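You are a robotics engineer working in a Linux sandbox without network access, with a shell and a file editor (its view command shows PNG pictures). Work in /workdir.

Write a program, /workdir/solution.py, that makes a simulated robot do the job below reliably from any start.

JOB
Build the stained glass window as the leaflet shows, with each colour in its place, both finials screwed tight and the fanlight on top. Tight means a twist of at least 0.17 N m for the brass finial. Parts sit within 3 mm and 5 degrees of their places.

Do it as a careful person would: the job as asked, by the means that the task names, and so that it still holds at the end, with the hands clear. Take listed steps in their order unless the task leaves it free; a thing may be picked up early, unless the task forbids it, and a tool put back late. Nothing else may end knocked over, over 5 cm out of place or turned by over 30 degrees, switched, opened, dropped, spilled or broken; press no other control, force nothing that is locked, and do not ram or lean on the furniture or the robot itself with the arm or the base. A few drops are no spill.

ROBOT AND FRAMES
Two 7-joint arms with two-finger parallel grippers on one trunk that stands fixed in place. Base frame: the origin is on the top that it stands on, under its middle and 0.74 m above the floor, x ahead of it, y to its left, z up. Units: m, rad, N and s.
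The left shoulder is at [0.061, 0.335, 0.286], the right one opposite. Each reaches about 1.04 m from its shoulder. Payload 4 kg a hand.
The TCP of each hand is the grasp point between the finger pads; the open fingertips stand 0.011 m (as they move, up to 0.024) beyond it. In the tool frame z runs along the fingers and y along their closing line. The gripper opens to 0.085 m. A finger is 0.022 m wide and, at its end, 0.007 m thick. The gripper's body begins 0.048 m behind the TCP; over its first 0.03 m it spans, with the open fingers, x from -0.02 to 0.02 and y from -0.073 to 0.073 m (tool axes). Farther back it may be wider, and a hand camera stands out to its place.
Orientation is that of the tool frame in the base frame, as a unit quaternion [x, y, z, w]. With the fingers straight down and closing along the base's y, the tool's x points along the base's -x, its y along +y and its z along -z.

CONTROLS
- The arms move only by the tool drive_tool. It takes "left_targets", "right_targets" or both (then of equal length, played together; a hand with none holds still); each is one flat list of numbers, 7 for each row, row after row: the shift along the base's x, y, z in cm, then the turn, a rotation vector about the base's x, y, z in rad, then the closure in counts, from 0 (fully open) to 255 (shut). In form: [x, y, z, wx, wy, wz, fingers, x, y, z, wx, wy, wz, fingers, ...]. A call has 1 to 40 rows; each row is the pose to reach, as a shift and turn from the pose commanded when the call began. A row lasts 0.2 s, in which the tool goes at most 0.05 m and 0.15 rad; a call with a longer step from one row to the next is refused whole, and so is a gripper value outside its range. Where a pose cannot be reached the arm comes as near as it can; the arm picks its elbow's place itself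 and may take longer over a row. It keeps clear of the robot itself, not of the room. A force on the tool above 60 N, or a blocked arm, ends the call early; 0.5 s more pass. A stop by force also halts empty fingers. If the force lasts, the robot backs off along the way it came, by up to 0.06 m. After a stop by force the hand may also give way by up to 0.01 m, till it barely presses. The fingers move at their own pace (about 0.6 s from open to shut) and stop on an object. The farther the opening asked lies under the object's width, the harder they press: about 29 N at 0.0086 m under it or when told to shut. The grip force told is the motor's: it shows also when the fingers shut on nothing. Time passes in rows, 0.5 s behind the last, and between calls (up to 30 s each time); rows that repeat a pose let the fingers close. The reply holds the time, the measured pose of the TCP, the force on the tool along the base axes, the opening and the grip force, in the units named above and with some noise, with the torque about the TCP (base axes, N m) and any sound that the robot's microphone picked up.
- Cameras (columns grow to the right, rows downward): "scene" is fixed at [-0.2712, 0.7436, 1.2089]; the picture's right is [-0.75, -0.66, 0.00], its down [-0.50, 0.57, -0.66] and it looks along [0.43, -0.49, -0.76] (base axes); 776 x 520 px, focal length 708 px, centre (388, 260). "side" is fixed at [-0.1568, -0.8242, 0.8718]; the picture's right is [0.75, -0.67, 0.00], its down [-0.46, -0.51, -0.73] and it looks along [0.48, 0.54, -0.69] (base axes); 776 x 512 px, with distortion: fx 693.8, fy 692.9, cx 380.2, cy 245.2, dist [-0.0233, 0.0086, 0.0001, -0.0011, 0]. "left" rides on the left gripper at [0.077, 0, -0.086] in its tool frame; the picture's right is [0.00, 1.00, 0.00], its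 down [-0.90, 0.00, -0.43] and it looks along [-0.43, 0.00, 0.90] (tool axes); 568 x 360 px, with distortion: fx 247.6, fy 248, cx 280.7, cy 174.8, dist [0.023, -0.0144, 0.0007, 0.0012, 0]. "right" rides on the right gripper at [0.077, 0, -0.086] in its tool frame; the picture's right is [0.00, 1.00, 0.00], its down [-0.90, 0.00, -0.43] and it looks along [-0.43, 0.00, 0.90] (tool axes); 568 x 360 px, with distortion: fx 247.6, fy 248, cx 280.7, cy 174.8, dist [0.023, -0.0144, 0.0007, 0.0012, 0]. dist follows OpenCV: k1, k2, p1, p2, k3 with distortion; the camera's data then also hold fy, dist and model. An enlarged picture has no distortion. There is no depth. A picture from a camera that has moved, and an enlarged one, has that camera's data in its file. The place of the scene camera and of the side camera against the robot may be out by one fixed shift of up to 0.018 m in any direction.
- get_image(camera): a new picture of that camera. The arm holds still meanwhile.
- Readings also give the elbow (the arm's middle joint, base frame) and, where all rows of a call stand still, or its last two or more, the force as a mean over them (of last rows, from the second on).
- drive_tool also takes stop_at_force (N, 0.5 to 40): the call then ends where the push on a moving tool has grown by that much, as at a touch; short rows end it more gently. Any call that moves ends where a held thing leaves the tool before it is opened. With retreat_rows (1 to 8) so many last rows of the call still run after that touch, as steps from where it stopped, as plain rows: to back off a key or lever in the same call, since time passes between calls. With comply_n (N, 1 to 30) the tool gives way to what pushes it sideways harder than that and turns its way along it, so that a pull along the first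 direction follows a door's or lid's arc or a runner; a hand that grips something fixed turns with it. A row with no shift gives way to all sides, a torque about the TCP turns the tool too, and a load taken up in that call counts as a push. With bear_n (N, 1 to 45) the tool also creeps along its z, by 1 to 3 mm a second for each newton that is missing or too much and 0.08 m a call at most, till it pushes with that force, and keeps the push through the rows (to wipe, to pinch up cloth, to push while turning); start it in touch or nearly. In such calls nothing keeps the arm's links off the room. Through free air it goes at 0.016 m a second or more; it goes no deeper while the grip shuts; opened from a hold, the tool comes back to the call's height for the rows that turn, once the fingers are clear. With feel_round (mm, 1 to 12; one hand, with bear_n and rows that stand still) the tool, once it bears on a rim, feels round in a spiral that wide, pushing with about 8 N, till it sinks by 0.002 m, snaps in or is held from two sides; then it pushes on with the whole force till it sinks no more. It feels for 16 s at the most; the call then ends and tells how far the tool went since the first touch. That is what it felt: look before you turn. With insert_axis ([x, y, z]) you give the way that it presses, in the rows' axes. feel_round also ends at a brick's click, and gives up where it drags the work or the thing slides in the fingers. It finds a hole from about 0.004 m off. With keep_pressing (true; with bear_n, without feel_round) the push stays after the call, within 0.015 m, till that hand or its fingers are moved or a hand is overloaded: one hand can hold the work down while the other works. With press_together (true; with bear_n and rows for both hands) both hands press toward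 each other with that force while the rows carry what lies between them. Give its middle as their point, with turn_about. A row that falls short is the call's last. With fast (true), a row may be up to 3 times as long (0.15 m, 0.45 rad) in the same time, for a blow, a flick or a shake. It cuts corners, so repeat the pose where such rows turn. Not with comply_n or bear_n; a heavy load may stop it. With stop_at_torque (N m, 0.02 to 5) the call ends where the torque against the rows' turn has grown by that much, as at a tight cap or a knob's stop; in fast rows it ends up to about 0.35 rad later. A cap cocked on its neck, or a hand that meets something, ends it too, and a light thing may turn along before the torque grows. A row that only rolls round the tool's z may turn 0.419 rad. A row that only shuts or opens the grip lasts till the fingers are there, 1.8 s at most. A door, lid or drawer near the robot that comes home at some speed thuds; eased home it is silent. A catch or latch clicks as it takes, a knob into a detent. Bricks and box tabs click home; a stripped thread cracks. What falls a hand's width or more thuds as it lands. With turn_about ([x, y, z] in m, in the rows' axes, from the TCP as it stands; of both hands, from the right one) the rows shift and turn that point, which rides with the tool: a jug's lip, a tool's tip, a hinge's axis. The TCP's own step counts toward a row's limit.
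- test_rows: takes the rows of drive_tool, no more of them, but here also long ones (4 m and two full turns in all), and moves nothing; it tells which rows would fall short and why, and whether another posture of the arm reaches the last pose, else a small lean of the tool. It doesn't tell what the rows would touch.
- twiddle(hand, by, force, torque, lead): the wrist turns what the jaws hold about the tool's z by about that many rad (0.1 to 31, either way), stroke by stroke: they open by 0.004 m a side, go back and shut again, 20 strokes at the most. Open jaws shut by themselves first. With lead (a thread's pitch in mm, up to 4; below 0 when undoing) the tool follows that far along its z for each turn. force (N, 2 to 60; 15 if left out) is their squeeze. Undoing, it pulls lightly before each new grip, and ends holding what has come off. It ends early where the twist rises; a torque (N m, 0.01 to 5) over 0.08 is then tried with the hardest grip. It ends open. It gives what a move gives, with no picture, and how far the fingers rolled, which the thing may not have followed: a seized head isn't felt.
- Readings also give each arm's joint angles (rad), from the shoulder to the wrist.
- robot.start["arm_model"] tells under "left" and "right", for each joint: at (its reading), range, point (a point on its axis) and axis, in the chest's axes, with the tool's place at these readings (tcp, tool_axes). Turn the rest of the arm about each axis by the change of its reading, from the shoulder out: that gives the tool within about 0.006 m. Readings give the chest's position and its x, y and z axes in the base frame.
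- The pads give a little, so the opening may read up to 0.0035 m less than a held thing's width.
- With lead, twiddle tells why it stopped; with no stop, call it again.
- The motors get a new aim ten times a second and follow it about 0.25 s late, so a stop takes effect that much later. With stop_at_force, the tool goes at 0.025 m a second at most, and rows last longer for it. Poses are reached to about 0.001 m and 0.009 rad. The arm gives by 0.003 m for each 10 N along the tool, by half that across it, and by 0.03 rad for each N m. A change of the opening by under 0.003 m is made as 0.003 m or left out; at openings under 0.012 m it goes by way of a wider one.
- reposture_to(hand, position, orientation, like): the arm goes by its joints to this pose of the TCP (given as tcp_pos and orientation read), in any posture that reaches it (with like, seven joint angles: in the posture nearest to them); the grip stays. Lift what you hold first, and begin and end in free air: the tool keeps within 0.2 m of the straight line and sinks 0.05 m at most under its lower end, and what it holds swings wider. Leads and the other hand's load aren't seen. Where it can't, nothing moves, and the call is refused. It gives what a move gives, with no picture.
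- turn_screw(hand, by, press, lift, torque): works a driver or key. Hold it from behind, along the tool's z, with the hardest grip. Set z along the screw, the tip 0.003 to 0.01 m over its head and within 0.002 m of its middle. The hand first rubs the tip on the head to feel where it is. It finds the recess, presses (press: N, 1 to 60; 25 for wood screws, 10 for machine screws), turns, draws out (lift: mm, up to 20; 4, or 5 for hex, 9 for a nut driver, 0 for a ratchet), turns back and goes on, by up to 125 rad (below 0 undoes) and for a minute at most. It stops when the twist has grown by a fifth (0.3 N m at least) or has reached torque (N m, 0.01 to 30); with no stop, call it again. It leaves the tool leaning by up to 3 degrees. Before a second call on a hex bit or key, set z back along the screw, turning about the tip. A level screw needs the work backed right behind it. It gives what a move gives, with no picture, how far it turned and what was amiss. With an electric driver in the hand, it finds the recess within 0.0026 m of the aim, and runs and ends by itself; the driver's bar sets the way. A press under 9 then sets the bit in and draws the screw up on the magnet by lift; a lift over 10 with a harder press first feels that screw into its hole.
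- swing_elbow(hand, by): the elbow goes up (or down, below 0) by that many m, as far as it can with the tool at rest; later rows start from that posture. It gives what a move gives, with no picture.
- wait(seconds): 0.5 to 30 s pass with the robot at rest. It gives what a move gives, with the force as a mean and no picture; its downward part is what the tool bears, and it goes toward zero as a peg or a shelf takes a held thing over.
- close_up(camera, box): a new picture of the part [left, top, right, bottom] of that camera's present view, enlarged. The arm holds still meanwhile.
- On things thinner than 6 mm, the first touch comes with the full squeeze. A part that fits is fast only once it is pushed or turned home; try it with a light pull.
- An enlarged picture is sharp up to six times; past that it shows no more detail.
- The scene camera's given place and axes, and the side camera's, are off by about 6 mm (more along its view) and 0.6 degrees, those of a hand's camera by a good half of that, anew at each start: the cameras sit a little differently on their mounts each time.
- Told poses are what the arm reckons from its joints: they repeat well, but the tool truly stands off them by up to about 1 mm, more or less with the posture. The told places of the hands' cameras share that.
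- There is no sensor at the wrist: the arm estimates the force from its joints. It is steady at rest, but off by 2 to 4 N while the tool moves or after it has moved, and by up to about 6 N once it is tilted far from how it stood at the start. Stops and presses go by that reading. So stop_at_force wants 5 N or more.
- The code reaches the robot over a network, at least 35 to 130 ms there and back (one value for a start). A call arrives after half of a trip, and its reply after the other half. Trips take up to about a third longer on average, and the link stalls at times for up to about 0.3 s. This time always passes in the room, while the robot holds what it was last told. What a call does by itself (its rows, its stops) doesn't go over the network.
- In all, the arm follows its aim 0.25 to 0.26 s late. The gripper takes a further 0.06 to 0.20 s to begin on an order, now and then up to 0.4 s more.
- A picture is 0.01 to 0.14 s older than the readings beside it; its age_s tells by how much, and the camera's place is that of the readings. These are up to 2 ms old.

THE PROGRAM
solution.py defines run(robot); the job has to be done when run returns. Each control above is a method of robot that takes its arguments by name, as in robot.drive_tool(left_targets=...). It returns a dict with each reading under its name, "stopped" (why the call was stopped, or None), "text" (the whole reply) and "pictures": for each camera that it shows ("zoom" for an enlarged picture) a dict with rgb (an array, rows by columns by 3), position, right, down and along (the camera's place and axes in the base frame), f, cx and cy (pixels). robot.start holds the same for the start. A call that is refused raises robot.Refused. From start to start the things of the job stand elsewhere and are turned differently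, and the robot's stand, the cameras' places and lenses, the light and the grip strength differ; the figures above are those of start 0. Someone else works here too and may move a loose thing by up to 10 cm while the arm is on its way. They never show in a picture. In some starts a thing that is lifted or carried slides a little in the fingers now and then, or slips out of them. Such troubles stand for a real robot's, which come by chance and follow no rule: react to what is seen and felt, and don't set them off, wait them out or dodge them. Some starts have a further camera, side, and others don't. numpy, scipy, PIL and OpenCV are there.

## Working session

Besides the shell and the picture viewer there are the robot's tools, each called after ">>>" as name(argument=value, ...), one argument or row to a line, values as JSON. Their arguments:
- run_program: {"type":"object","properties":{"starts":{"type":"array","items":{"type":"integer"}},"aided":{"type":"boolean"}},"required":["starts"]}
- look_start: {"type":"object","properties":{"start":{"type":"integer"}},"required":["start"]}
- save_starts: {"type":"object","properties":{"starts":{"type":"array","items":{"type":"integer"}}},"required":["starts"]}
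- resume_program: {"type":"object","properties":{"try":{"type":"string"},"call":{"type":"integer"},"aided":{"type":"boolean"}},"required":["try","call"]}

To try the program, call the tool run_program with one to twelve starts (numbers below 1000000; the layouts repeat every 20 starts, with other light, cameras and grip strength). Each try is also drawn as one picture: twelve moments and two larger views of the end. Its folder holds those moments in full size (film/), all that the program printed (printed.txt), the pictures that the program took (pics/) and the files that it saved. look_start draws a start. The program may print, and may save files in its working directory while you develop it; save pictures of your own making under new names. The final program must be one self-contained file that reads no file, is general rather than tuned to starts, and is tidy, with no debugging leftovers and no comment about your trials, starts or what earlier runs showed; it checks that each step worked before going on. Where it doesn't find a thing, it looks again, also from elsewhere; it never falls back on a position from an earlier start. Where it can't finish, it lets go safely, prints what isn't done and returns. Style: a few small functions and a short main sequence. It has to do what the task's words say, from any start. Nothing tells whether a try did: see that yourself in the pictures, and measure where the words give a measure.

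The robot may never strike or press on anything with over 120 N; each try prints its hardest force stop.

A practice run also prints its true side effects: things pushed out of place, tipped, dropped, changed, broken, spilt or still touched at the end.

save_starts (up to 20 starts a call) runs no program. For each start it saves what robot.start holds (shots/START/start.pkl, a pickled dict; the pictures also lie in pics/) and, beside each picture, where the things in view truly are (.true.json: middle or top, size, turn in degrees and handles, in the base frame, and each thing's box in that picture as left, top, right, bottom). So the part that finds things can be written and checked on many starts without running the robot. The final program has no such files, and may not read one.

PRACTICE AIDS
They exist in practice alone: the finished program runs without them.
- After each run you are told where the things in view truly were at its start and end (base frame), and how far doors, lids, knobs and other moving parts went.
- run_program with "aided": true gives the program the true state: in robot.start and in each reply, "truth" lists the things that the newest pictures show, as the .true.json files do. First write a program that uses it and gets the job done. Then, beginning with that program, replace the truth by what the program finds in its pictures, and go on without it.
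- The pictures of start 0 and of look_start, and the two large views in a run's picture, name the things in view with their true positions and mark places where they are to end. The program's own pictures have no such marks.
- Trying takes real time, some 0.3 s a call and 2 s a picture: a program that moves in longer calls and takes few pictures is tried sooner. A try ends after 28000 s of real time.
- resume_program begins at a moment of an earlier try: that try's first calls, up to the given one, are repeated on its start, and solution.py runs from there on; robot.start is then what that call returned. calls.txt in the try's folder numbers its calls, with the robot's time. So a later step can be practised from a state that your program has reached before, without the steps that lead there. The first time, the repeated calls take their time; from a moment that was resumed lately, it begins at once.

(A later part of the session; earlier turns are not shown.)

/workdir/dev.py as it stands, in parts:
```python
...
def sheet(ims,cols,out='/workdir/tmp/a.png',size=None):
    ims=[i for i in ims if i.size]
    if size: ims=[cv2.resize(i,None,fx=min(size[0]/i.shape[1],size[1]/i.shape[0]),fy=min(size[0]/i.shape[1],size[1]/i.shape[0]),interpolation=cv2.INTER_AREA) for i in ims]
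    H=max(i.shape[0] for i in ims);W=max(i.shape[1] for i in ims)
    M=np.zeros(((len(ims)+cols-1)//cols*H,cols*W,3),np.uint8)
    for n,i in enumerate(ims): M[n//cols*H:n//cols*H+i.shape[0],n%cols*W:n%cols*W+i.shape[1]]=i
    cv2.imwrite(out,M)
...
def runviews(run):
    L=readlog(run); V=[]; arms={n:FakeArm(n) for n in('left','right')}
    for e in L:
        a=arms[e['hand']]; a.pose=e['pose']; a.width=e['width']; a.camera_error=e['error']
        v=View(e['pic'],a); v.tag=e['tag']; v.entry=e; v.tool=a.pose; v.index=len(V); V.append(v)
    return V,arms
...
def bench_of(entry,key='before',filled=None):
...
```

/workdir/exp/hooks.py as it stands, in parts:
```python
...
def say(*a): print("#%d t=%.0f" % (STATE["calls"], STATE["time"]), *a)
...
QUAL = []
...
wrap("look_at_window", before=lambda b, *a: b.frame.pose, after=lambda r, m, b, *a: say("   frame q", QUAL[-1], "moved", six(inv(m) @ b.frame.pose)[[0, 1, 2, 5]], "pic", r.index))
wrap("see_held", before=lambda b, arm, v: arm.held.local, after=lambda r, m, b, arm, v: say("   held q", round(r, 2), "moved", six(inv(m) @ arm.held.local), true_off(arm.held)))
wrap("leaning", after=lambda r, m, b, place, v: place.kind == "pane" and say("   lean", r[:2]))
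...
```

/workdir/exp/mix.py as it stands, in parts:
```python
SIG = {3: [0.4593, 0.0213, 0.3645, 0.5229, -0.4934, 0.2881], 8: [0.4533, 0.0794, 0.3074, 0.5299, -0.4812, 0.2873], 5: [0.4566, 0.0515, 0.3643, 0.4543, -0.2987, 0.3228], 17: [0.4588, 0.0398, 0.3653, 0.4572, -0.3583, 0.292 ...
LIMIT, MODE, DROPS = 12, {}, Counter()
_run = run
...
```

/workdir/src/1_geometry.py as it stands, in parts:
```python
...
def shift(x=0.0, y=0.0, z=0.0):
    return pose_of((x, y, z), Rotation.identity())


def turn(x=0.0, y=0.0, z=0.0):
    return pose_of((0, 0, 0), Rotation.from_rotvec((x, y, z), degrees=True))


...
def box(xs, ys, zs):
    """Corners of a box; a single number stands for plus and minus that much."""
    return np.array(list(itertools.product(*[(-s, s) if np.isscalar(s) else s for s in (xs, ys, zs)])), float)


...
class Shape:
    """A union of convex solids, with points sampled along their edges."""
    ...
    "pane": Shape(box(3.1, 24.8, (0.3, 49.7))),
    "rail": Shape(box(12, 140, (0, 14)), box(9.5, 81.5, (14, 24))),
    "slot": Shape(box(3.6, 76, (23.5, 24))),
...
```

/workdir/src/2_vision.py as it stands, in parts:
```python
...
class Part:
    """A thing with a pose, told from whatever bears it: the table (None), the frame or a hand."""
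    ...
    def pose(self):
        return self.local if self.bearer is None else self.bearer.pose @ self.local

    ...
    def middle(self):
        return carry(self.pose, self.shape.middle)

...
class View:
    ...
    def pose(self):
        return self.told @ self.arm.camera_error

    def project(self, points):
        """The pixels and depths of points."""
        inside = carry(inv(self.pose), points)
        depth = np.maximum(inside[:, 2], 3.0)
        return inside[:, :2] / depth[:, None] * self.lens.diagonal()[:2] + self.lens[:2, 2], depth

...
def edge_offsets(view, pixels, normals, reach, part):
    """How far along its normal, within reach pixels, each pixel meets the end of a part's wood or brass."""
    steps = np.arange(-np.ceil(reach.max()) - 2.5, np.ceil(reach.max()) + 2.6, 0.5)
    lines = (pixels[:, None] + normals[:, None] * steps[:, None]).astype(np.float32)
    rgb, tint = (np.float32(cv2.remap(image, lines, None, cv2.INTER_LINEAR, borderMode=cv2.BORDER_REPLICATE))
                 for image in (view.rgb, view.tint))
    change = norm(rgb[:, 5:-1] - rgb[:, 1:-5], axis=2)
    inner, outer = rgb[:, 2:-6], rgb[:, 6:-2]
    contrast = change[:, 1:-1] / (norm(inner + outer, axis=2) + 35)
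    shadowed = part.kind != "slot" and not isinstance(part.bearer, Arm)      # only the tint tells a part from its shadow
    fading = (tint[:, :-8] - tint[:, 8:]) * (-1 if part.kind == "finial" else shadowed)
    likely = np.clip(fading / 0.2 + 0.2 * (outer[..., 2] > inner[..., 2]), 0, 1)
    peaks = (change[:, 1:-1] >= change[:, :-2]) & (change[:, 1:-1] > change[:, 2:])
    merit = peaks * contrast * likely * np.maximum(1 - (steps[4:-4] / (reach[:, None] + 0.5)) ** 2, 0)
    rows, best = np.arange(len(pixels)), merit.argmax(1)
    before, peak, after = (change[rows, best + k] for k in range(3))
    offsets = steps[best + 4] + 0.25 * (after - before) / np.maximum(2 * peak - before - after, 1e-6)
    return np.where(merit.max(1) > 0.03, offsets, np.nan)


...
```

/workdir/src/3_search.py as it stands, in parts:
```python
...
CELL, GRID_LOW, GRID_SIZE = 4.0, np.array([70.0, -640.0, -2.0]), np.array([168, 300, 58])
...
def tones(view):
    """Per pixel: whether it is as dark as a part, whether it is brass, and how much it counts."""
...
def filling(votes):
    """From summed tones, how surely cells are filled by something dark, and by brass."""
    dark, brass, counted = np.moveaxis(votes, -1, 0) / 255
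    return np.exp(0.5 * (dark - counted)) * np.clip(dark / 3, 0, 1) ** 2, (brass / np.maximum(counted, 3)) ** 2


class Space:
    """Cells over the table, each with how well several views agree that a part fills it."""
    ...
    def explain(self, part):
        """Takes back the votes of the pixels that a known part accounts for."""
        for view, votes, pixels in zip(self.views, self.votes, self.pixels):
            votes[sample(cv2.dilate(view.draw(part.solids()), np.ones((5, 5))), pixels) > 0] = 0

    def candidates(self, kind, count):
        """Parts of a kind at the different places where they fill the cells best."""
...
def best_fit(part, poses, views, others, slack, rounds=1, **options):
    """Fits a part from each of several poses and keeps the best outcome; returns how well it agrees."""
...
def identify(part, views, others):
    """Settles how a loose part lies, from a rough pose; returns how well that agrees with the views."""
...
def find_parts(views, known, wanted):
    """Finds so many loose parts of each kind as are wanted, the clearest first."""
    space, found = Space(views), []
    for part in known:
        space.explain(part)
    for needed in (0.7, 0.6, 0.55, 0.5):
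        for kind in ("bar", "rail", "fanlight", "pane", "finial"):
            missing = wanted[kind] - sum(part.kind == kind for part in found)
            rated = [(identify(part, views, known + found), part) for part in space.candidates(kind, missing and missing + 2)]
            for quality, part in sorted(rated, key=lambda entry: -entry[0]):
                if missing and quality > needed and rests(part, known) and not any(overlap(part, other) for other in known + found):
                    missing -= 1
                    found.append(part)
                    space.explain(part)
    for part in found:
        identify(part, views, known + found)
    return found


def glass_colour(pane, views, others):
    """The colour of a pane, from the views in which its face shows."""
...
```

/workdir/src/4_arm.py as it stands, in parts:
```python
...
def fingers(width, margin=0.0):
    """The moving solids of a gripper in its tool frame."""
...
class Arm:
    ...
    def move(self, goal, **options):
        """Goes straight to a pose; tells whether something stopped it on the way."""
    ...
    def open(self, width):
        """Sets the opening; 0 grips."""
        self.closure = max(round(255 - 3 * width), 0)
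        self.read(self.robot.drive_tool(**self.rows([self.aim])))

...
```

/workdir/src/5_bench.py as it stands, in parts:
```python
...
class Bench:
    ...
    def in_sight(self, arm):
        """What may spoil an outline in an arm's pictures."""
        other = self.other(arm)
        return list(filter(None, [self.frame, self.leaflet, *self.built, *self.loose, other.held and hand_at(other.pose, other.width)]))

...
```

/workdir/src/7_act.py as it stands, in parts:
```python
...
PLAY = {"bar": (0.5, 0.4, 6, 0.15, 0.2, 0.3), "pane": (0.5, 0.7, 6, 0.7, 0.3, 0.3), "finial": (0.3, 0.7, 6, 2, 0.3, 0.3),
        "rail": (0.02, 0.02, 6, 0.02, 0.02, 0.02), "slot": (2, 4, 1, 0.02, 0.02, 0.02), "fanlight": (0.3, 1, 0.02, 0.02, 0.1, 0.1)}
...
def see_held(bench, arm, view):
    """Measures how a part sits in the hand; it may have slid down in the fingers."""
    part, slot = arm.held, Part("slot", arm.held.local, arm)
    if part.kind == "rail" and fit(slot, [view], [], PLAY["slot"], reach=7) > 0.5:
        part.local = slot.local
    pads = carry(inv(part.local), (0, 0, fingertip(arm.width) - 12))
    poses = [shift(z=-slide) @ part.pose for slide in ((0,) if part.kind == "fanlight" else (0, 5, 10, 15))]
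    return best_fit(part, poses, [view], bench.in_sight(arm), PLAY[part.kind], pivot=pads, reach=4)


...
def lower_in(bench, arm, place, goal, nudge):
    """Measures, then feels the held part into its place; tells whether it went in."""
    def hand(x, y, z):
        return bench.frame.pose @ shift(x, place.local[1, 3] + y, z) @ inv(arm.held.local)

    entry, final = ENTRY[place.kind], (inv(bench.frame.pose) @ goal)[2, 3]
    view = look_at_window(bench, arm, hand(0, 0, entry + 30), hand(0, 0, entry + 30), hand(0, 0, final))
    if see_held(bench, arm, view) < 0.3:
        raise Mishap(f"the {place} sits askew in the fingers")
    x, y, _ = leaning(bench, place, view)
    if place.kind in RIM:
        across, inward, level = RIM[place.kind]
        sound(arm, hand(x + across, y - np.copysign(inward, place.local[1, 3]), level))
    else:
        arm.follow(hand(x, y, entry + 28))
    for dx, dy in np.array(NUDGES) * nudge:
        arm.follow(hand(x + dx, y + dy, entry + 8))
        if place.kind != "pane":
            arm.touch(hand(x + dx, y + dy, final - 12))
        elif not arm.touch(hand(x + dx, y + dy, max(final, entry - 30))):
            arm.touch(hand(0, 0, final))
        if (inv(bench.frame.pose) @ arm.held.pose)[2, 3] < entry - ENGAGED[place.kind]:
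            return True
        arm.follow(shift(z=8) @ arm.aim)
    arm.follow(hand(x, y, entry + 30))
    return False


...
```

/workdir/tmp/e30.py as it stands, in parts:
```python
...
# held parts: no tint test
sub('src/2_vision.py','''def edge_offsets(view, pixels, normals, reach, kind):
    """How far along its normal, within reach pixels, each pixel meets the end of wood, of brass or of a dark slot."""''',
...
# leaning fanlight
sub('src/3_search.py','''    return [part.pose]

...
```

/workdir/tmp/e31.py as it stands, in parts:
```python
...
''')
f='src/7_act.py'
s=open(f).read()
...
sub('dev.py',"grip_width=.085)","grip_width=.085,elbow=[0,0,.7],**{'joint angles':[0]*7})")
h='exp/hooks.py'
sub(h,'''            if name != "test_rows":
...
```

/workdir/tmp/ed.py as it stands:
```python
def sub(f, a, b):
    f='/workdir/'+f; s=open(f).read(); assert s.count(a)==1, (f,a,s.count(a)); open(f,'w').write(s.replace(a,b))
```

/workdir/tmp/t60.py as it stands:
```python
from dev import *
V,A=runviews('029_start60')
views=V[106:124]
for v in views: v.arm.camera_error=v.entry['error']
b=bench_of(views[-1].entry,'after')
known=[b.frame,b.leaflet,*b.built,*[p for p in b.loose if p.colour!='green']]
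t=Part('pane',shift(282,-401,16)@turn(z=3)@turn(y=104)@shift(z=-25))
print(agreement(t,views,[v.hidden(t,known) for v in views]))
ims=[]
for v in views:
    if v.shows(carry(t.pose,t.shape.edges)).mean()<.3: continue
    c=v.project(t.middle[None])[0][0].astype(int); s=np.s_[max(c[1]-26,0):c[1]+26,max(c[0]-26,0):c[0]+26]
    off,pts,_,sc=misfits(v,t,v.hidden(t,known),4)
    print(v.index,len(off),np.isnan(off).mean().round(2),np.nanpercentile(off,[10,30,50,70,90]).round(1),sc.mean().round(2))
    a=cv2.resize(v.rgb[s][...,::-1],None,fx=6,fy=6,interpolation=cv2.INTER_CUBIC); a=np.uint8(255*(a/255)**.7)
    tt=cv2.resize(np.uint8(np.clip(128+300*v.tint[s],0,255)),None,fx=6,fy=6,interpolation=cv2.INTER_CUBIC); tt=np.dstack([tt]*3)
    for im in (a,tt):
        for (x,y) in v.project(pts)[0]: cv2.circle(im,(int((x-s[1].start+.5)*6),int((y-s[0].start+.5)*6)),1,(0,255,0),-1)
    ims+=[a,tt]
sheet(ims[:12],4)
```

View /workdir/tmp/a.png

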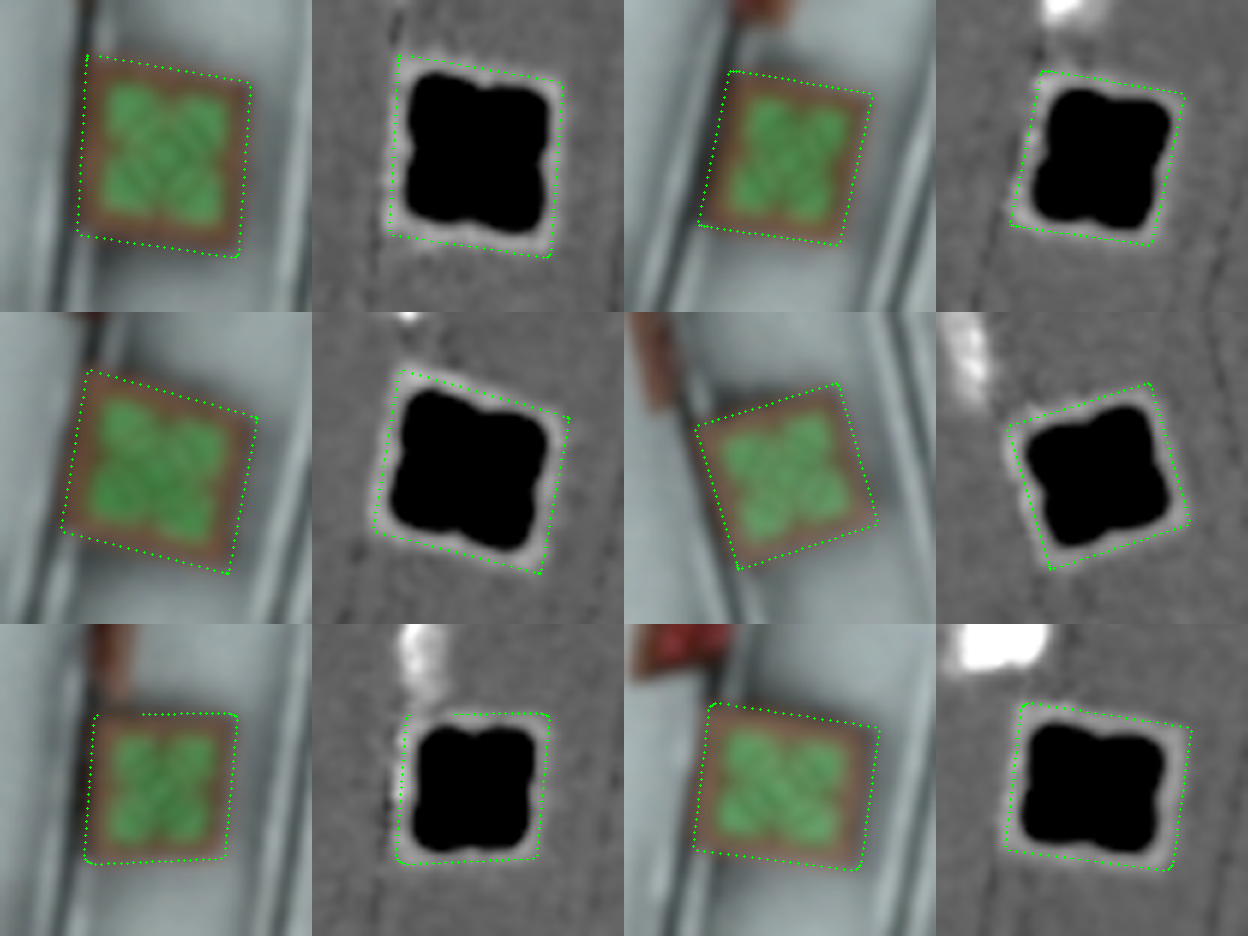

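```bash
cd /workdir && cp -r src old/src_v6 && PYTHONPATH=tmp python3 - <<'E'
from ed import sub
sub('src/2_vision.py','''    fading = (tint[:, :-8] - tint[:, 8:]) * (-1 if part.kind == "finial" else shadowed)
''','''    tint *= -1 if part.kind == "finial" else shadowed
    fading = np.maximum(tint[:, :-8], tint[:, 2:-6]) - tint[:, 8:]      # a pane's rim is narrow
''')
E
./py tmp/t60.py; ls tmp/*.py | tr '\n' ' '
```

```text
0.5789473684210527
115 91 0.07 [-1.3 -0.1  0.4  0.8  1.6] 0.54
116 92 0.33 [-0.4 -0.   0.3  0.9  1.2] 0.52
117 92 0.23 [-0.7 -0.1  0.4  1.   3.2] 0.53
118 92 0.32 [-1.1 -0.3  0.4  1.2  1.9] 0.49
119 86 0.4 [-1.3 -1.  -0.4 -0.1  0.8] 0.49
120 92 0.24 [-1.4 -0.3  0.1  0.6  3.6] 0.49
121 86 0.64 [-1.8 -0.4  0.5  0.9  1.5] 0.47
122 86 0.4 [-1.2 -0.1 -0.   0.7  3. ] 0.45
tmp/ba2.py tmp/e30.py tmp/e31.py tmp/ed.py tmp/f1.py tmp/f2.py tmp/f3.py tmp/f4.py tmp/f5.py tmp/f6.py tmp/g1.py tmp/lf.py tmp/m1.py tmp/prof.py tmp/reg.py tmp/slides.py tmp/slip.py tmp/t1.py tmp/t10.py tmp/t2.py tmp/t20.py tmp/t21.py tmp/t22.py tmp/t23.py tmp/t24.py tmp/t25.py tmp/t26.py tmp/t27.py tmp/t28.py tmp/t29.py tmp/t3.py tmp/t30.py tmp/t31.py tmp/t32.py tmp/t33.py tmp/t34.py tmp/t35.py tmp/t4.py tmp/t40.py tmp/t41.py tmp/t42.py tmp/t43.py tmp/t44.py tmp/t45.py tmp/t46.py tmp/t47.py tmp/t5.py tmp/t6.py tmp/t60.py tmp/t7.py tmp/t8.py tmp/t9.py tmp/why.py 
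```

```bash
cd /workdir && cat tmp/reg.py | head -60; ls runs | awk -F_ '{print $1}' | uniq -c | tail -12; df -h . | tail -1
```

```text
# reg.py kind RUN...: re-runs identify on every logged inspection
import sys,time
from dev import *
kind=sys.argv[1]
for run in sys.argv[2:]:
    L=readlog(run); groups=[]; cur=[]
    for i,e in enumerate(L):
        if e['tag']=='look_round': cur.append(i)
        else:
            if cur: groups.append(cur)
            cur=[]
        if cur and 'after' in e and len(cur)>=3: groups.append(cur); cur=[]
    for g in groups:
        V=[]
        for i in g:
            e=L[i]; a=FakeArm(e['hand']); a.pose=e['pose']; a.width=e['width']; a.camera_error=e['error']; V.append(View(e['pic'],a)); V[-1].entry=e
        P=scene_of(V[0],'before'); tip=carry(V[-1].entry['pose'],(0,0,82))
        c=[p for p in P if p.kind in LYING]; p=min(c,key=lambda p:p.shape.distance(carry(inv(p.pose),[tip]))[0])
        if p.kind!=kind: continue
        Q=scene_of(V[-1],'after'); old=min((q for q in Q if q.kind==kind),key=lambda q:norm(q.middle-p.middle))
        m=p.middle; u=p.pose[:3,2].copy(); t=time.time(); q=identify(p,V,P)
        print(run,g[0],len(g),'prior',m.round(),u.round(1),'old',old.middle.round(1),old.pose[:3,2].round(2),'NEW',p.middle.round(1),p.pose[:3,2],round(q,2),'%.1fs'%(time.time()-t))
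      6 018
      1 019
      6 020
      6 021
      1 022
      6 023
      6 024
      6 025
      2 026
      6 027
      6 028
      6 029
/dev/vda        252G   12G   70G  15% /
```

```bash
cd /workdir && cat > tmp/t61.py <<'E'
from dev import *
V,A=runviews('029_start60')
for s in range(106,280,18):
    views=V[s:s+18]
    b=bench_of(views[-1].entry,'after')
    known=[b.frame,b.leaflet,*b.built,*[p for p in b.loose if p.colour!='green']]
    kept=[p for p in known[2+len(b.built):]]
    qs=[round(identify(p,views,known),2) for p in kept if p.kind=='pane']
    sp=Space(views)
    for p in known: sp.explain(p)
    out=[]
    for p in sp.candidates('pane',3):
        q=identify(p,views,known); out.append(f'{q:.2f} {p.middle.round()} {p.pose[:3,0].round(1)} {glass_colour(p,views,kept)}')
    print(s,qs,' | '.join(out))
E
./py tmp/t61.py
```

```text
106 [np.float64(0.77), np.float64(0.7), np.float64(0.81), np.float64(0.58), np.float64(0.71)] 0.13 [ 278. -381.   29.] [ 0.1 -0.9  0.3] green | 0.17 [ 279. -393.   26.] [ 0.1 -0.9  0.5] green | 0.29 [ 280. -409.   33.] [ 0.1 -0.8  0.6] green
124 [np.float64(0.78), np.float64(0.76), np.float64(0.7), np.float64(0.62), np.float64(0.65)] 0.23 [ 262. -402.   25.] [ 1.   0.  -0.2] green | 0.10 [ 280. -395.   29.] [ 0.9  0.1 -0.3] green | 0.15 [ 292. -395.   33.] [ 0.8  0.2 -0.5] green
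142 [np.float64(0.69), np.float64(0.76), np.float64(0.77), np.float64(0.74), np.float64(0.66)] 0.06 [ 257. -393.   34.] [ 1. -0. -0.] green | 0.04 [ 287. -400.   19.] [-0.5 -0.2  0.9] green | 0.12 [398. 212.  33.] [0.  1.  0.3] None
160 [np.float64(0.75), np.float64(0.74), np.float64(0.77), np.float64(0.71), np.float64(0.82)] 0.23 [ 258. -400.   28.] [ 1.  0. -0.] None | 0.61 [ 282. -401.   17.] [ 0.3 -0.   1. ] green | 0.62 [ 282. -401.   17.] [-0.3  0.  -1. ] green
178 [np.float64(0.8), np.float64(0.67), np.float64(0.76), np.float64(0.71), np.float64(0.76)] 0.63 [ 282. -401.   17.] [-0.3  0.  -1. ] green | 0.62 [ 282. -401.   17.] [-0.3  0.  -1. ] green | 0.63 [ 282. -401.   17.] [-0.3  0.  -1. ] green
196 [np.float64(0.66), np.float64(0.73), np.float64(0.69), np.float64(0.79), np.float64(0.7)] 0.48 [ 276. -401.   22.] [ 0.1 -0.  -1. ] green | 0.46 [ 276. -401.   22.] [ 0.1 -0.  -1. ] green | 0.12 [394. 211.  33.] [0.  0.9 0.3] None
214 [np.float64(0.71), np.float64(0.74), np.float64(0.75), np.float64(0.81), np.float64(0.79)] 0.61 [ 282. -401.   17.] [-0.3  0.  -1. ] green | 0.49 [ 275. -401.   27.] [ 0.4 -0.  -0.9] green | 0.49 [ 275. -401.   25.] [ 0.4 -0.  -0.9] green
232 [np.float64(0.71), np.float64(0.74), np.float64(0.69), np.float64(0.75), np.float64(0.62)] 0.04 [ 276. -383.   25.] [ 0.1 -0.9  0.4] green | 0.06 [394. 211.  26.] [0.  1.  0.1] None | 0.57 [ 282. -401.   17.] [-0.3  0.  -1. ] green
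250 [np.float64(0.77), np.float64(0.69), np.float64(0.72), np.float64(0.72), np.float64(0.63)] 0.15 [ 281. -379.   26.] [ 0.  -1.   0.3] green | 0.07 [399. 208.  30.] [0.  0.9 0.4] None | 0.23 [ 274. -392.   30.] [ 0.   0.9 -0.4] green
268 [np.float64(0.75), np.float64(0.77), np.float64(0.69), np.float64(0.78), np.float64(0.69)] 0.48 [ 255. -384.   38.] [ 1.   0.  -0.1] green | 0.02 [ 283. -381.   26.] [0.2 1.  0. ] green | 0.14 [397. 210.  33.] [0.  0.9 0.4] None
```

```bash
cd /workdir && cat > tmp/t62.py <<'E'
from dev import *
V,A=runviews('029_start60')
views=V[106:124]
b=bench_of(views[-1].entry,'after')
known=[b.frame,b.leaflet,*b.built,*[p for p in b.loose if p.colour!='green']]
sp=Space(views)
for p in known: sp.explain(p)
field = np.zeros(GRID_SIZE, np.float32); field[tuple(sp.cells.T)] = filling(sp.votes.sum(0, dtype=np.float32))[0]
c=((np.array([282,-401,0])-GRID_LOW)/4).astype(int)
ims=[cv2.resize(np.dstack([np.uint8(255*field[c[0]-13:c[0]+13,c[1]-13:c[1]+13,z])]*3),None,fx=6,fy=6,interpolation=0) for z in range(1,15)]
for v in views[9:]:
    q=v.project(np.array([[282,-401,16.]]))[0][0].astype(int); s=np.s_[max(q[1]-26,0):q[1]+26,max(q[0]-26,0):q[0]+26]
    if tones(v)[s].size: ims+=[cv2.resize(v.rgb[s][...,::-1],(156,156)),cv2.resize(np.dstack([tones(v)[s][...,0]]*3),(156,156))]
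sheet(ims,8)
E
./py tmp/t62.py
```

```text
(no output)
```

View /workdir/tmp/a.png

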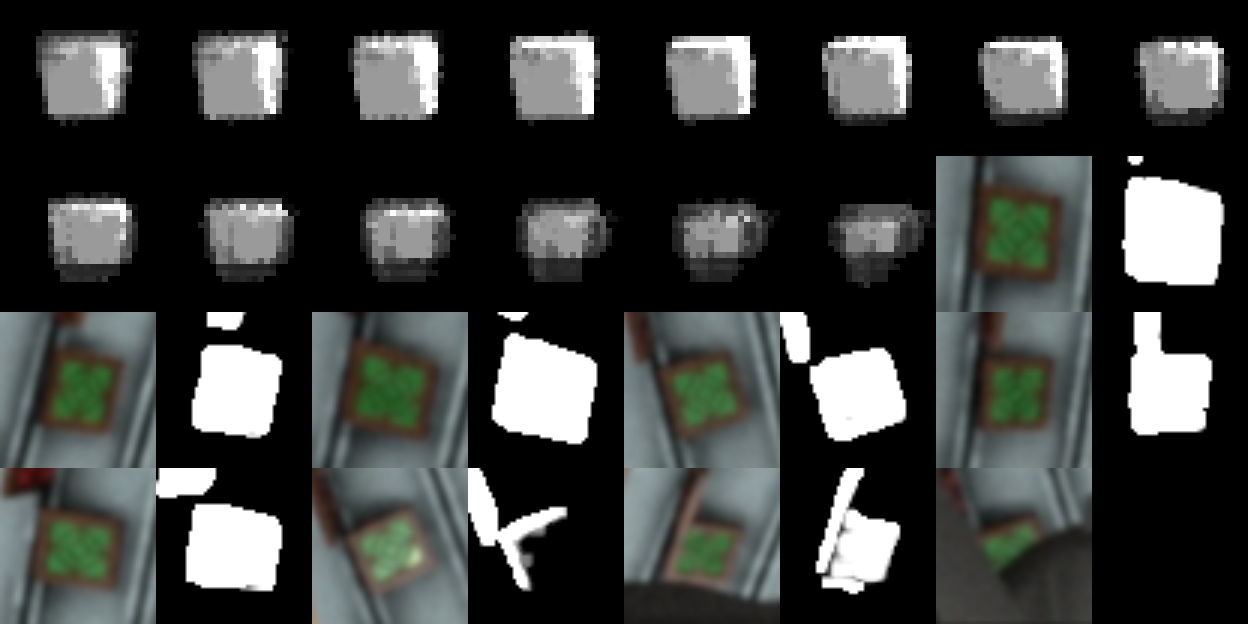

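```bash
cd /workdir && PYTHONPATH=tmp python3 - <<'E'
from ed import sub
sub('src/1_geometry.py','''    "rail": Shape(box(12''','''    "lying pane": Shape(box(25, 25, (8, 14))),
    "rail": Shape(box(12''')
sub('src/3_search.py','''            rated = [(identify(part, views, known + found), part) for part in space.candidates(kind, missing and missing + 2)]
''','''            seen = list(space.candidates(kind, missing and missing + 2))
            if kind == "pane":      # seen from above, a lying one fills a whole block of cells
                seen += [Part(kind, flat.pose @ shift(-25, 0, 11) @ turn(y=90)) for flat in space.candidates("lying pane", min(missing, 2))]
            rated = [(identify(part, views, known + found), part) for part in seen]
''')
sub('src/3_search.py','(0.7, 0.6, 0.55, 0.5)','(0.7, 0.6, 0.55, 0.5, 0.4)')
E
cat > tmp/t61.py <<'E'
from dev import *
V,A=runviews('029_start60')
for s in range(106,280,18):
    views=V[s:s+18]
    b=bench_of(views[-1].entry,'after')
    known=[b.frame,b.leaflet,*b.built,*[p for p in b.loose if p.colour!='green']]
    kept=[p for p in known[2+len(b.built):]]
    out=[]
    for p in find_parts(views,known,Counter(pane=1)):
        q=identify(p,views,known); out.append(f'{q:.2f} {p.middle.round()} {p.pose[:3,0].round(1)} {glass_colour(p,views,kept)}')
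    print(s,' | '.join(out))
E
time ./py tmp/t61.py
```

```text
106 0.58 [ 282. -401.   17.] [-0.3 -0.  -1. ] green
124 0.57 [ 282. -401.   16.] [-0.3 -0.  -1. ] green
142 0.56 [ 282. -401.   18.] [-0.3  0.  -1. ] green
160 0.61 [ 282. -401.   17.] [-0.3  0.  -1. ] green
178 0.63 [ 282. -401.   17.] [-0.3  0.  -1. ] green
196 0.53 [ 282. -401.   18.] [-0.3 -0.  -1. ] green
214 0.61 [ 282. -401.   17.] [-0.3  0.  -1. ] green
232 0.50 [ 276. -402.   20.] [ 0.1 -0.  -1. ] green
250 
268 0.58 [ 282. -401.   17.] [-0.3  0.  -1. ] green
real	1m48.133s
user	1m47.004s
sys	0m1.704s
```

```bash
cd /workdir && cat > solution.py <<'E'
import numpy as np
def run(robot):
    r = robot.wait(seconds=0.5)
    print({k: v for k, v in r.items() if k.startswith("right_")})
    for cam in ("right", "scene", "side"):
        try:
            g = robot.get_image(camera=cam)
        except robot.Refused as e:
            print(e); continue
        print(cam, [t for t in g.get("truth", []) if "green" in t["name"]])
        if cam != "right":
            p = g["pictures"][cam]
            d = np.array(r["right_tcp_pos"]) - (0, 0, 0.02) - p["position"]
            u, v = (p["f"] * d @ np.array(p[k]) / (d @ np.array(p["along"])) + p[c] for k, c in (("right", "cx"), ("down", "cy")))
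            robot.close_up(camera=cam, box=[int(u - 60), int(v - 45), int(u + 60), int(v + 45)])
E
```

```text
(no output)
```

>>> resume_program(
  try="029_start60",
  call=588,
  aided=true,
)

```text
start 60: the program ran to its end; ended at 721 s after 6 calls; force stops 0; side effects: or pane11 is still touched; picture: runs/030_start60/film.png
truly, at the start (base frame, m): orosi window frame middle [0.391, 0.028, 0.103], turned -90.0 degrees; grooved bar middle [0.39, 0.37, 0.102], turned -90.0 degrees; grooved bar middle [0.39, 0.31, 0.102], turned -90.0 degrees; grooved bar middle [0.39, 0.25, 0.102], turned -90.0 degrees; red pane middle [0.405, -0.42, 0.033], turned -90.0 degrees; blue pane middle [0.405, -0.5, 0.033], turned -90.0 degrees; blue pane middle [0.48, -0.5, 0.033], turned -90.0 degrees; red pane middle [0.48, -0.34, 0.033], turned -90.0 degrees; yellow pane middle [0.33, -0.34, 0.033], turned -90.0 degrees; green pane middle [0.255, -0.42, 0.033], turned -90.0 degrees; green pane middle [0.33, -0.42, 0.033], turned -90.0 degrees; yellow pane middle [0.48, -0.42, 0.033], turned -90.0 degrees; blue pane middle [0.405, -0.34, 0.033], turned -90.0 degrees; red pane middle [0.255, -0.34, 0.033], turned -90.0 degrees; red pane middle [0.33, -0.5, 0.033], turned -90.0 degrees; blue pane middle [0.254, -0.5, 0.033], turned -90.0 degrees
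truly, at the end (base frame, m): orosi window frame middle [0.391, 0.028, 0.103], turned -90.0 degrees; grooved bar middle [0.391, 0.028, 0.1], turned -90.0 degrees; grooved bar middle [0.391, -0.033, 0.1], turned -91.0 degrees; grooved bar middle [0.391, 0.089, 0.1], turned -90.0 degrees; red pane middle [0.405, -0.42, 0.033], turned -90.0 degrees; blue pane middle [0.39, -0.002, 0.055], turned -90.0 degrees; blue pane middle [0.391, 0.058, 0.055], turned -90.0 degrees; red pane middle [0.391, -0.064, 0.055], turned -89.0 degrees; yellow pane middle [0.391, -0.064, 0.105], turned -90.0 degrees; green pane middle [0.292, 0.06, 0.216], turned -90.0 degrees; green pane middle [0.391, -0.002, 0.105], turned -90.0 degrees; yellow pane middle [0.48, -0.42, 0.033], turned -90.0 degrees; blue pane middle [0.405, -0.34, 0.033], turned -90.0 degrees; red pane middle [0.255, -0.34, 0.033], turned -90.0 degrees; red pane middle [0.391, 0.12, 0.055], turned -90.0 degrees; blue pane middle [0.255, -0.5, 0.033], turned -90.0 degrees
{'right_tcp_pos': [0.2917, 0.0541, 0.2607], 'right_orientation': [-0.699, 0.703, 0.091, 0.091], 'right_ft_force': [2.0, 1.8, -2.0], 'right_mean force': [1.89, 1.7, -1.94], 'right_ft_torque': [-0.2, 0.13, 0.23], 'right_grip_width': 0.006, 'right_grip_force': 39.6, 'right_joint angles': [0.599, 0.267, -0.403, 1.765, -0.052, 0.916, -2.525], 'right_elbow': [0.1529, -0.2742, 0.692]}
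right [{'name': 'green pane', 'centre': [0.292, 0.06, 0.216], 'size': [0.05, 0.05, 0.006], 'yaw': -90.0, 'tilt': 89, 'foot_top_z': [0.188, 0.245]}, {'name': 'green pane', 'centre': [0.391, -0.002, 0.105], 'size': [0.05, 0.05, 0.006], 'yaw': -90.0, 'tilt': 90, 'foot_top_z': [0.08, 0.13]}]
scene [{'name': 'green pane', 'centre': [0.292, 0.06, 0.216], 'size': [0.05, 0.05, 0.006], 'yaw': -90.0, 'tilt': 89, 'foot_top_z': [0.188, 0.245]}, {'name': 'green pane', 'centre': [0.391, -0.002, 0.105], 'size': [0.05, 0.05, 0.006], 'yaw': -90.0, 'tilt': 90, 'foot_top_z': [0.08, 0.13]}]
side [{'name': 'green pane', 'centre': [0.291, 0.06, 0.216], 'size': [0.05, 0.05, 0.006], 'yaw': -90.0, 'tilt': 89, 'foot_top_z': [0.188, 0.245]}, {'name': 'green pane', 'centre': [0.391, -0.002, 0.105], 'size': [0.05, 0.05, 0.006], 'yaw': -90.0, 'tilt': 90, 'foot_top_z': [0.08, 0.13]}]
```

```bash
cd /workdir && PYTHONPATH=tmp python3 - <<'E'
from ed import sub
sub('src/7_act.py','''    """Measures how a part sits in the hand; it may have slid down in the fingers."""
    part, slot = arm.held, Part("slot", arm.held.local, arm)
''','''    """Measures how a part sits in the hand, as it may have slid down in the fingers; tells whether it sits straight."""
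    part, slot, height = arm.held, Part("slot", arm.held.local, arm), arm.held.middle[2]
''')
sub('src/7_act.py','''    return best_fit(part, poses, [view], bench.in_sight(arm), PLAY[part.kind], pivot=pads, reach=4)
''','''    quality = best_fit(part, poses, [view], bench.in_sight(arm), PLAY[part.kind], pivot=pads, reach=4)
    # A pane that slides far in a leaning grip turns as well, which doesn't show edge-on.
    return quality > 0.3 and not (part.kind == "pane" and arm.pose[2, 2] > -0.99 and height - part.middle[2] > 7)
''')
sub('src/7_act.py','''    if see_held(bench, arm, view) < 0.3:''','''    if not see_held(bench, arm, view):''')
sub('exp/hooks.py','''say("   held q", round(r, 2), "moved"''','''say("   held q", QUAL[-1], "moved"''')
E
cat >> exp/mix.py <<'E'
_pick, NPICK = pick, Counter()
def pick(bench, plan, lift):
    r = _pick(bench, plan, lift)
    arm, kind = plan.arm, plan.part.kind
    if r and plan.purpose == "build" and plan.part.home is not None:
        NPICK[kind] += 1
        off = MODE.get("tip", {}).get((kind, NPICK[kind]))
        if off:
            say("TIPPING", kind); print("dropped on purpose")
            arm.move(shift(*off) @ arm.aim)
            arm.robot.drive_tool(**{arm.name + "_targets": [0, 0, 0, 0, 0, 0, 150] * 2})
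            arm.open(0); arm.move(shift(z=5) @ arm.aim)
    return r
E
./mk '{k: dict(tip={("pane",1):a,("pane",3):b,("pane",5):c}, skip=["pane","rail","finial","fanlight"], panes=4) for k,(a,b,c) in {6:((20,0,0),(35,15,30),(-20,0,40)),7:((-25,0,0),(12,30,40),(38,0,60)),8:((10,0,20),(-38,10,30),(60,30,50)),9:((30,0,20),(-10,-30,40),(45,40,50)),10:((-12,0,20),(25,-40,60),(70,0,70)),11:((38,0,0),(8,40,50),(-30,40,60))}.items()}'; sed -i 's/^LIMIT, MODE, DROPS = 12/LIMIT, MODE, DROPS = 12/' exp/mix.py; echo ok
```

```text
ok
```

>>> run_program(
  starts=[66,67,68,69,70,71],
)

```text
start 66: the program ran to its end; ended at 1911 s after 1321 calls; force stops 0; side effects: none; picture: runs/031_start66/film.png
truly, at the start (base frame, m): orosi window frame middle [0.38, 0.02, 0.103], turned -90.0 degrees; grooved bar middle [0.39, 0.37, 0.102], turned -90.0 degrees; grooved bar middle [0.39, 0.31, 0.102], turned -90.0 degrees; grooved bar middle [0.39, 0.25, 0.102], turned -90.0 degrees; red pane middle [0.405, -0.42, 0.033], turned -90.0 degrees; blue pane middle [0.405, -0.5, 0.033], turned -90.0 degrees; blue pane middle [0.48, -0.5, 0.033], turned -90.0 degrees; red pane middle [0.48, -0.34, 0.033], turned -90.0 degrees; yellow pane middle [0.33, -0.34, 0.033], turned -90.0 degrees; green pane middle [0.255, -0.42, 0.033], turned -90.0 degrees; green pane middle [0.33, -0.42, 0.033], turned -90.0 degrees; yellow pane middle [0.48, -0.42, 0.033], turned -90.0 degrees; blue pane middle [0.405, -0.34, 0.033], turned -90.0 degrees; red pane middle [0.255, -0.34, 0.033], turned -90.0 degrees; red pane middle [0.33, -0.5, 0.033], turned -90.0 degrees; blue pane middle [0.254, -0.5, 0.033], turned -90.0 degrees
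truly, at the end (base frame, m): orosi window frame middle [0.38, 0.02, 0.103], turned -90.0 degrees; grooved bar middle [0.38, 0.02, 0.099], turned -90.0 degrees; grooved bar middle [0.38, 0.081, 0.099], turned -90.0 degrees; grooved bar middle [0.38, -0.041, 0.099], turned -90.0 degrees; red pane middle [0.38, -0.072, 0.055], turned -90.0 degrees; blue pane middle [0.38, -0.072, 0.155], turned -90.0 degrees; blue pane middle [0.38, -0.011, 0.055], turned -90.0 degrees; red pane middle [0.38, -0.011, 0.155], turned -90.0 degrees; yellow pane middle [0.38, -0.072, 0.105], turned -90.0 degrees; green pane middle [0.38, 0.05, 0.105], turned -90.0 degrees; green pane middle [0.38, -0.011, 0.105], turned -90.0 degrees; yellow pane middle [0.38, 0.112, 0.105], turned -90.0 degrees; blue pane middle [0.38, 0.112, 0.155], turned -90.0 degrees; red pane middle [0.38, 0.05, 0.155], turned -90.0 degrees; red pane middle [0.38, 0.112, 0.055], turned -90.0 degrees; blue pane middle [0.38, 0.05, 0.055], turned -90.0 degrees

start 67: the program ran to its end; ended at 1986 s after 1394 calls; force stops 0; side effects: or pane20 is still touched; picture: runs/031_start67/film.png
truly, at the start (base frame, m): orosi window frame middle [0.28, 0.02, 0.103], turned -90.0 degrees; grooved bar middle [0.29, 0.37, 0.102], turned -90.0 degrees; grooved bar middle [0.29, 0.31, 0.102], turned -90.0 degrees; grooved bar middle [0.29, 0.25, 0.102], turned -90.0 degrees; red pane middle [0.316, -0.423, 0.033], turned -90.0 degrees; blue pane middle [0.317, -0.503, 0.033], turned -90.0 degrees; blue pane middle [0.392, -0.502, 0.033], turned -90.0 degrees; red pane middle [0.391, -0.342, 0.033], turned -90.0 degrees; yellow pane middle [0.241, -0.343, 0.033], turned -90.0 degrees;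 green pane middle [0.166, -0.424, 0.033], turned -90.0 degrees; green pane middle [0.241, -0.423, 0.033], turned -90.0 degrees; yellow pane middle [0.391, -0.422, 0.033], turned -90.0 degrees; blue pane middle [0.316, -0.343, 0.033], turned -90.0 degrees; red pane middle [0.165, -0.344, 0.033], turned -90.0 degrees; red pane middle [0.242, -0.503, 0.033], turned -90.0 degrees; blue pane middle [0.167, -0.504, 0.033], turned -90.0 degrees
truly, at the end (base frame, m): orosi window frame middle [0.28, 0.02, 0.103], turned -90.0 degrees; grooved bar middle [0.28, 0.02, 0.1], turned -90.0 degrees; grooved bar middle [0.28, 0.081, 0.1], turned -90.0 degrees; grooved bar middle [0.28, -0.041, 0.1], turned -90.0 degrees; red pane middle [0.318, -0.422, 0.033], turned -90.0 degrees; blue pane middle [0.319, -0.501, 0.033], turned -89.0 degrees; blue pane middle [0.28, -0.011, 0.055], turned -90.0 degrees; red pane middle [0.392, -0.342, 0.033], turned -89.0 degrees; yellow pane middle [0.242, -0.343, 0.033], turned -90.0 degrees; green pane middle [0.168, -0.424, 0.033], turned -90.0 degrees; green pane middle [0.243, -0.423, 0.033], turned -90.0 degrees; yellow pane middle [0.393, -0.422, 0.033], turned -90.0 degrees; blue pane middle [0.381, 0.051, 0.236], turned -90.0 degrees; red pane middle [0.167, -0.344, 0.033], turned -90.0 degrees; red pane middle [0.28, -0.072, 0.055], turned -90.0 degrees; blue pane middle [0.169, -0.505, 0.033], turned -90.0 degrees

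start 68: the program ran to its end; ended at 1364 s after 901 calls; force stops 0; side effects: none; picture: runs/031_start68/film.png
truly, at the start (base frame, m): orosi window frame middle [0.391, 0.026, 0.103], turned -91.0 degrees; grooved bar middle [0.39, 0.37, 0.102], turned -90.0 degrees; grooved bar middle [0.39, 0.31, 0.102], turned -90.0 degrees; grooved bar middle [0.39, 0.25, 0.102], turned -90.0 degrees; red pane middle [0.405, -0.42, 0.033], turned -90.0 degrees; blue pane middle [0.405, -0.5, 0.033], turned -90.0 degrees; blue pane middle [0.48, -0.5, 0.033], turned -90.0 degrees; red pane middle [0.48, -0.34, 0.033], turned -90.0 degrees; yellow pane middle [0.33, -0.34, 0.033], turned -90.0 degrees; green pane middle [0.255, -0.42, 0.033], turned -90.0 degrees; green pane middle [0.33, -0.42, 0.033], turned -90.0 degrees; yellow pane middle [0.48, -0.42, 0.033], turned -90.0 degrees; blue pane middle [0.405, -0.34, 0.033], turned -90.0 degrees; red pane middle [0.255, -0.34, 0.033], turned -90.0 degrees; red pane middle [0.33, -0.5, 0.033], turned -90.0 degrees; blue pane middle [0.254, -0.5, 0.033], turned -90.0 degrees
truly, at the end (base frame, m): orosi window frame middle [0.392, 0.026, 0.103], turned -91.0 degrees; grooved bar middle [0.392, 0.026, 0.1], turned -91.0 degrees; grooved bar middle [0.331, -0.054, 0.009], turned 172.0 degrees; grooved bar middle [0.391, -0.035, 0.1], turned -91.0 degrees; red pane middle [0.405, -0.42, 0.033], turned -90.0 degrees; blue pane middle [0.405, -0.5, 0.033], turned -90.0 degrees; blue pane middle [0.48, -0.5, 0.033], turned -90.0 degrees; red pane middle [0.48, -0.34, 0.033], turned -90.0 degrees; yellow pane middle [0.33, -0.34, 0.033], turned -90.0 degrees; green pane middle [0.255, -0.42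, 0.033], turned -90.0 degrees; green pane middle [0.33, -0.42, 0.033], turned -90.0 degrees; yellow pane middle [0.48, -0.42, 0.033], turned -90.0 degrees; blue pane middle [0.405, -0.34, 0.033], turned -90.0 degrees; red pane middle [0.255, -0.34, 0.033], turned -90.0 degrees; red pane middle [0.33, -0.5, 0.033], turned -90.0 degrees; blue pane middle [0.254, -0.5, 0.033], turned -90.0 degrees

start 69: the program ran to its end; ended at 1570 s after 1115 calls; force stops 0; side effects: none; picture: runs/031_start69/film.png
truly, at the start (base frame, m): orosi window frame middle [0.38, 0.02, 0.103], turned -90.0 degrees; grooved bar middle [0.39, 0.37, 0.102], turned -90.0 degrees; grooved bar middle [0.39, 0.31, 0.102], turned -90.0 degrees; grooved bar middle [0.39, 0.25, 0.102], turned -90.0 degrees; red pane middle [0.405, -0.42, 0.033], turned -90.0 degrees; blue pane middle [0.405, -0.5, 0.033], turned -90.0 degrees; blue pane middle [0.48, -0.5, 0.033], turned -90.0 degrees; red pane middle [0.48, -0.34, 0.033], turned -90.0 degrees; yellow pane middle [0.33, -0.34, 0.033], turned -90.0 degrees; green pane middle [0.255, -0.42, 0.033], turned -90.0 degrees; green pane middle [0.33, -0.42, 0.033], turned -90.0 degrees; yellow pane middle [0.48, -0.42, 0.033], turned -90.0 degrees; blue pane middle [0.405, -0.34, 0.033], turned -90.0 degrees; red pane middle [0.255, -0.34, 0.033], turned -90.0 degrees; red pane middle [0.33, -0.5, 0.033], turned -90.0 degrees; blue pane middle [0.255, -0.5, 0.033], turned -90.0 degrees
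truly, at the end (base frame, m): orosi window frame middle [0.387, 0.02, 0.103], turned -88.0 degrees; grooved bar middle [0.295, 0.068, 0.125], turned -124.0 degrees; grooved bar middle [0.262, 0.018, 0.121], turned -124.0 degrees; grooved bar middle [0.337, -0.047, 0.055], turned -35.0 degrees; red pane middle [0.405, -0.42, 0.033], turned -90.0 degrees; blue pane middle [0.405, -0.5, 0.033], turned -90.0 degrees; blue pane middle [0.48, -0.5, 0.033], turned -90.0 degrees; red pane middle [0.48, -0.34, 0.033], turned -90.0 degrees; yellow pane middle [0.33, -0.34, 0.033], turned -90.0 degrees; green pane middle [0.255, -0.42, 0.033], turned -90.0 degrees; green pane middle [0.33, -0.42, 0.033], turned -90.0 degrees; yellow pane middle [0.48, -0.42, 0.033], turned -90.0 degrees; blue pane middle [0.405, -0.34, 0.033], turned -90.0 degrees; red pane middle [0.255, -0.34, 0.033], turned -90.0 degrees; red pane middle [0.33, -0.5, 0.033], turned -90.0 degrees; blue pane middle [0.255, -0.5, 0.033], turned -90.0 degrees

start 70: the program ran to its end; ended at 2353 s after 2026 calls; force stops 0; side effects: none; picture: runs/031_start70/film.png
truly, at the start (base frame, m): orosi window frame middle [0.385, 0.019, 0.103], turned -89.0 degrees; grooved bar middle [0.39, 0.37, 0.102], turned -90.0 degrees; grooved bar middle [0.39, 0.31, 0.102], turned -90.0 degrees; grooved bar middle [0.39, 0.25, 0.102], turned -90.0 degrees; red pane middle [0.405, -0.42, 0.033], turned -90.0 degrees; blue pane middle [0.405, -0.5, 0.033], turned -90.0 degrees; blue pane middle [0.48, -0.5, 0.033], turned -90.0 degrees; red pane middle [0.48, -0.34, 0.033], turned -90.0 degrees; yellow pane middle [0.33, -0.34, 0.033], turned -90.0 degrees; green pane middle [0.255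, -0.42, 0.033], turned -90.0 degrees; green pane middle [0.33, -0.42, 0.033], turned -90.0 degrees; yellow pane middle [0.48, -0.42, 0.033], turned -90.0 degrees; blue pane middle [0.405, -0.34, 0.033], turned -90.0 degrees; red pane middle [0.255, -0.34, 0.033], turned -90.0 degrees; red pane middle [0.33, -0.5, 0.033], turned -90.0 degrees; blue pane middle [0.254, -0.5, 0.033], turned -90.0 degrees
truly, at the end (base frame, m): orosi window frame middle [0.384, 0.017, 0.103], turned -88.0 degrees; grooved bar middle [0.384, 0.017, 0.1], turned -88.0 degrees; grooved bar middle [0.382, 0.077, 0.1], turned -88.0 degrees; grooved bar middle [0.387, -0.044, 0.1], turned -88.0 degrees; red pane middle [0.386, -0.014, 0.155], turned -88.0 degrees; blue pane middle [0.381, 0.108, 0.155], turned -88.0 degrees; blue pane middle [0.383, 0.047, 0.055], turned -88.0 degrees; red pane middle [0.387, -0.075, 0.055], turned -88.0 degrees; yellow pane middle [0.387, -0.075, 0.105], turned -89.0 degrees; green pane middle [0.383, 0.047, 0.105], turned -88.0 degrees; green pane middle [0.385, -0.014, 0.105], turned -88.0 degrees; yellow pane middle [0.381, 0.107, 0.105], turned -88.0 degrees; blue pane middle [0.387, -0.075, 0.155], turned -89.0 degrees; red pane middle [0.383, 0.047, 0.155], turned -88.0 degrees; red pane middle [0.381, 0.108, 0.055], turned -88.0 degrees; blue pane middle [0.385, -0.014, 0.055], turned -88.0 degrees

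start 71: the program ran to its end; ended at 1586 s after 1097 calls; force stops 0; side effects: none; picture: runs/031_start71/film.png
truly, at the start (base frame, m): orosi window frame middle [0.387, 0.02, 0.103], turned -89.0 degrees; grooved bar middle [0.39, 0.37, 0.102], turned -90.0 degrees; grooved bar middle [0.39, 0.31, 0.102], turned -90.0 degrees; grooved bar middle [0.39, 0.25, 0.102], turned -90.0 degrees; red pane middle [0.405, -0.42, 0.033], turned -90.0 degrees; blue pane middle [0.405, -0.5, 0.033], turned -90.0 degrees; blue pane middle [0.48, -0.5, 0.033], turned -90.0 degrees; red pane middle [0.48, -0.34, 0.033], turned -90.0 degrees; yellow pane middle [0.33, -0.34, 0.033], turned -90.0 degrees; green pane middle [0.255, -0.42, 0.033], turned -90.0 degrees; green pane middle [0.33, -0.42, 0.033], turned -90.0 degrees; yellow pane middle [0.48, -0.42, 0.033], turned -90.0 degrees; blue pane middle [0.405, -0.34, 0.033], turned -90.0 degrees; red pane middle [0.255, -0.34, 0.033], turned -90.0 degrees; red pane middle [0.33, -0.5, 0.033], turned -90.0 degrees; blue pane middle [0.254, -0.5, 0.033], turned -90.0 degrees
truly, at the end (base frame, m): orosi window frame middle [0.387, 0.02, 0.103], turned -90.0 degrees; grooved bar middle [0.386, 0.081, 0.099], turned -90.0 degrees; grooved bar middle [0.387, 0.02, 0.099], turned -90.0 degrees; grooved bar middle [0.387, -0.041, 0.099], turned -90.0 degrees; red pane middle [0.388, -0.011, 0.155], turned -90.0 degrees; blue pane middle [0.388, -0.072, 0.155], turned -90.0 degrees; blue pane middle [0.387, -0.011, 0.055], turned -89.0 degrees; red pane middle [0.386, 0.111, 0.055], turned -90.0 degrees; yellow pane middle [0.388, -0.072, 0.105], turned -90.0 degrees; green pane middle [0.386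, 0.05, 0.105], turned -89.0 degrees; green pane middle [0.387, -0.011, 0.105], turned -89.0 degrees; yellow pane middle [0.386, 0.112, 0.105], turned -89.0 degrees; blue pane middle [0.386, 0.111, 0.155], turned -90.0 degrees; red pane middle [0.387, 0.05, 0.155], turned -89.0 degrees; red pane middle [0.388, -0.071, 0.055], turned -89.0 degrees; blue pane middle [0.387, 0.05, 0.055], turned -90.0 degrees
```

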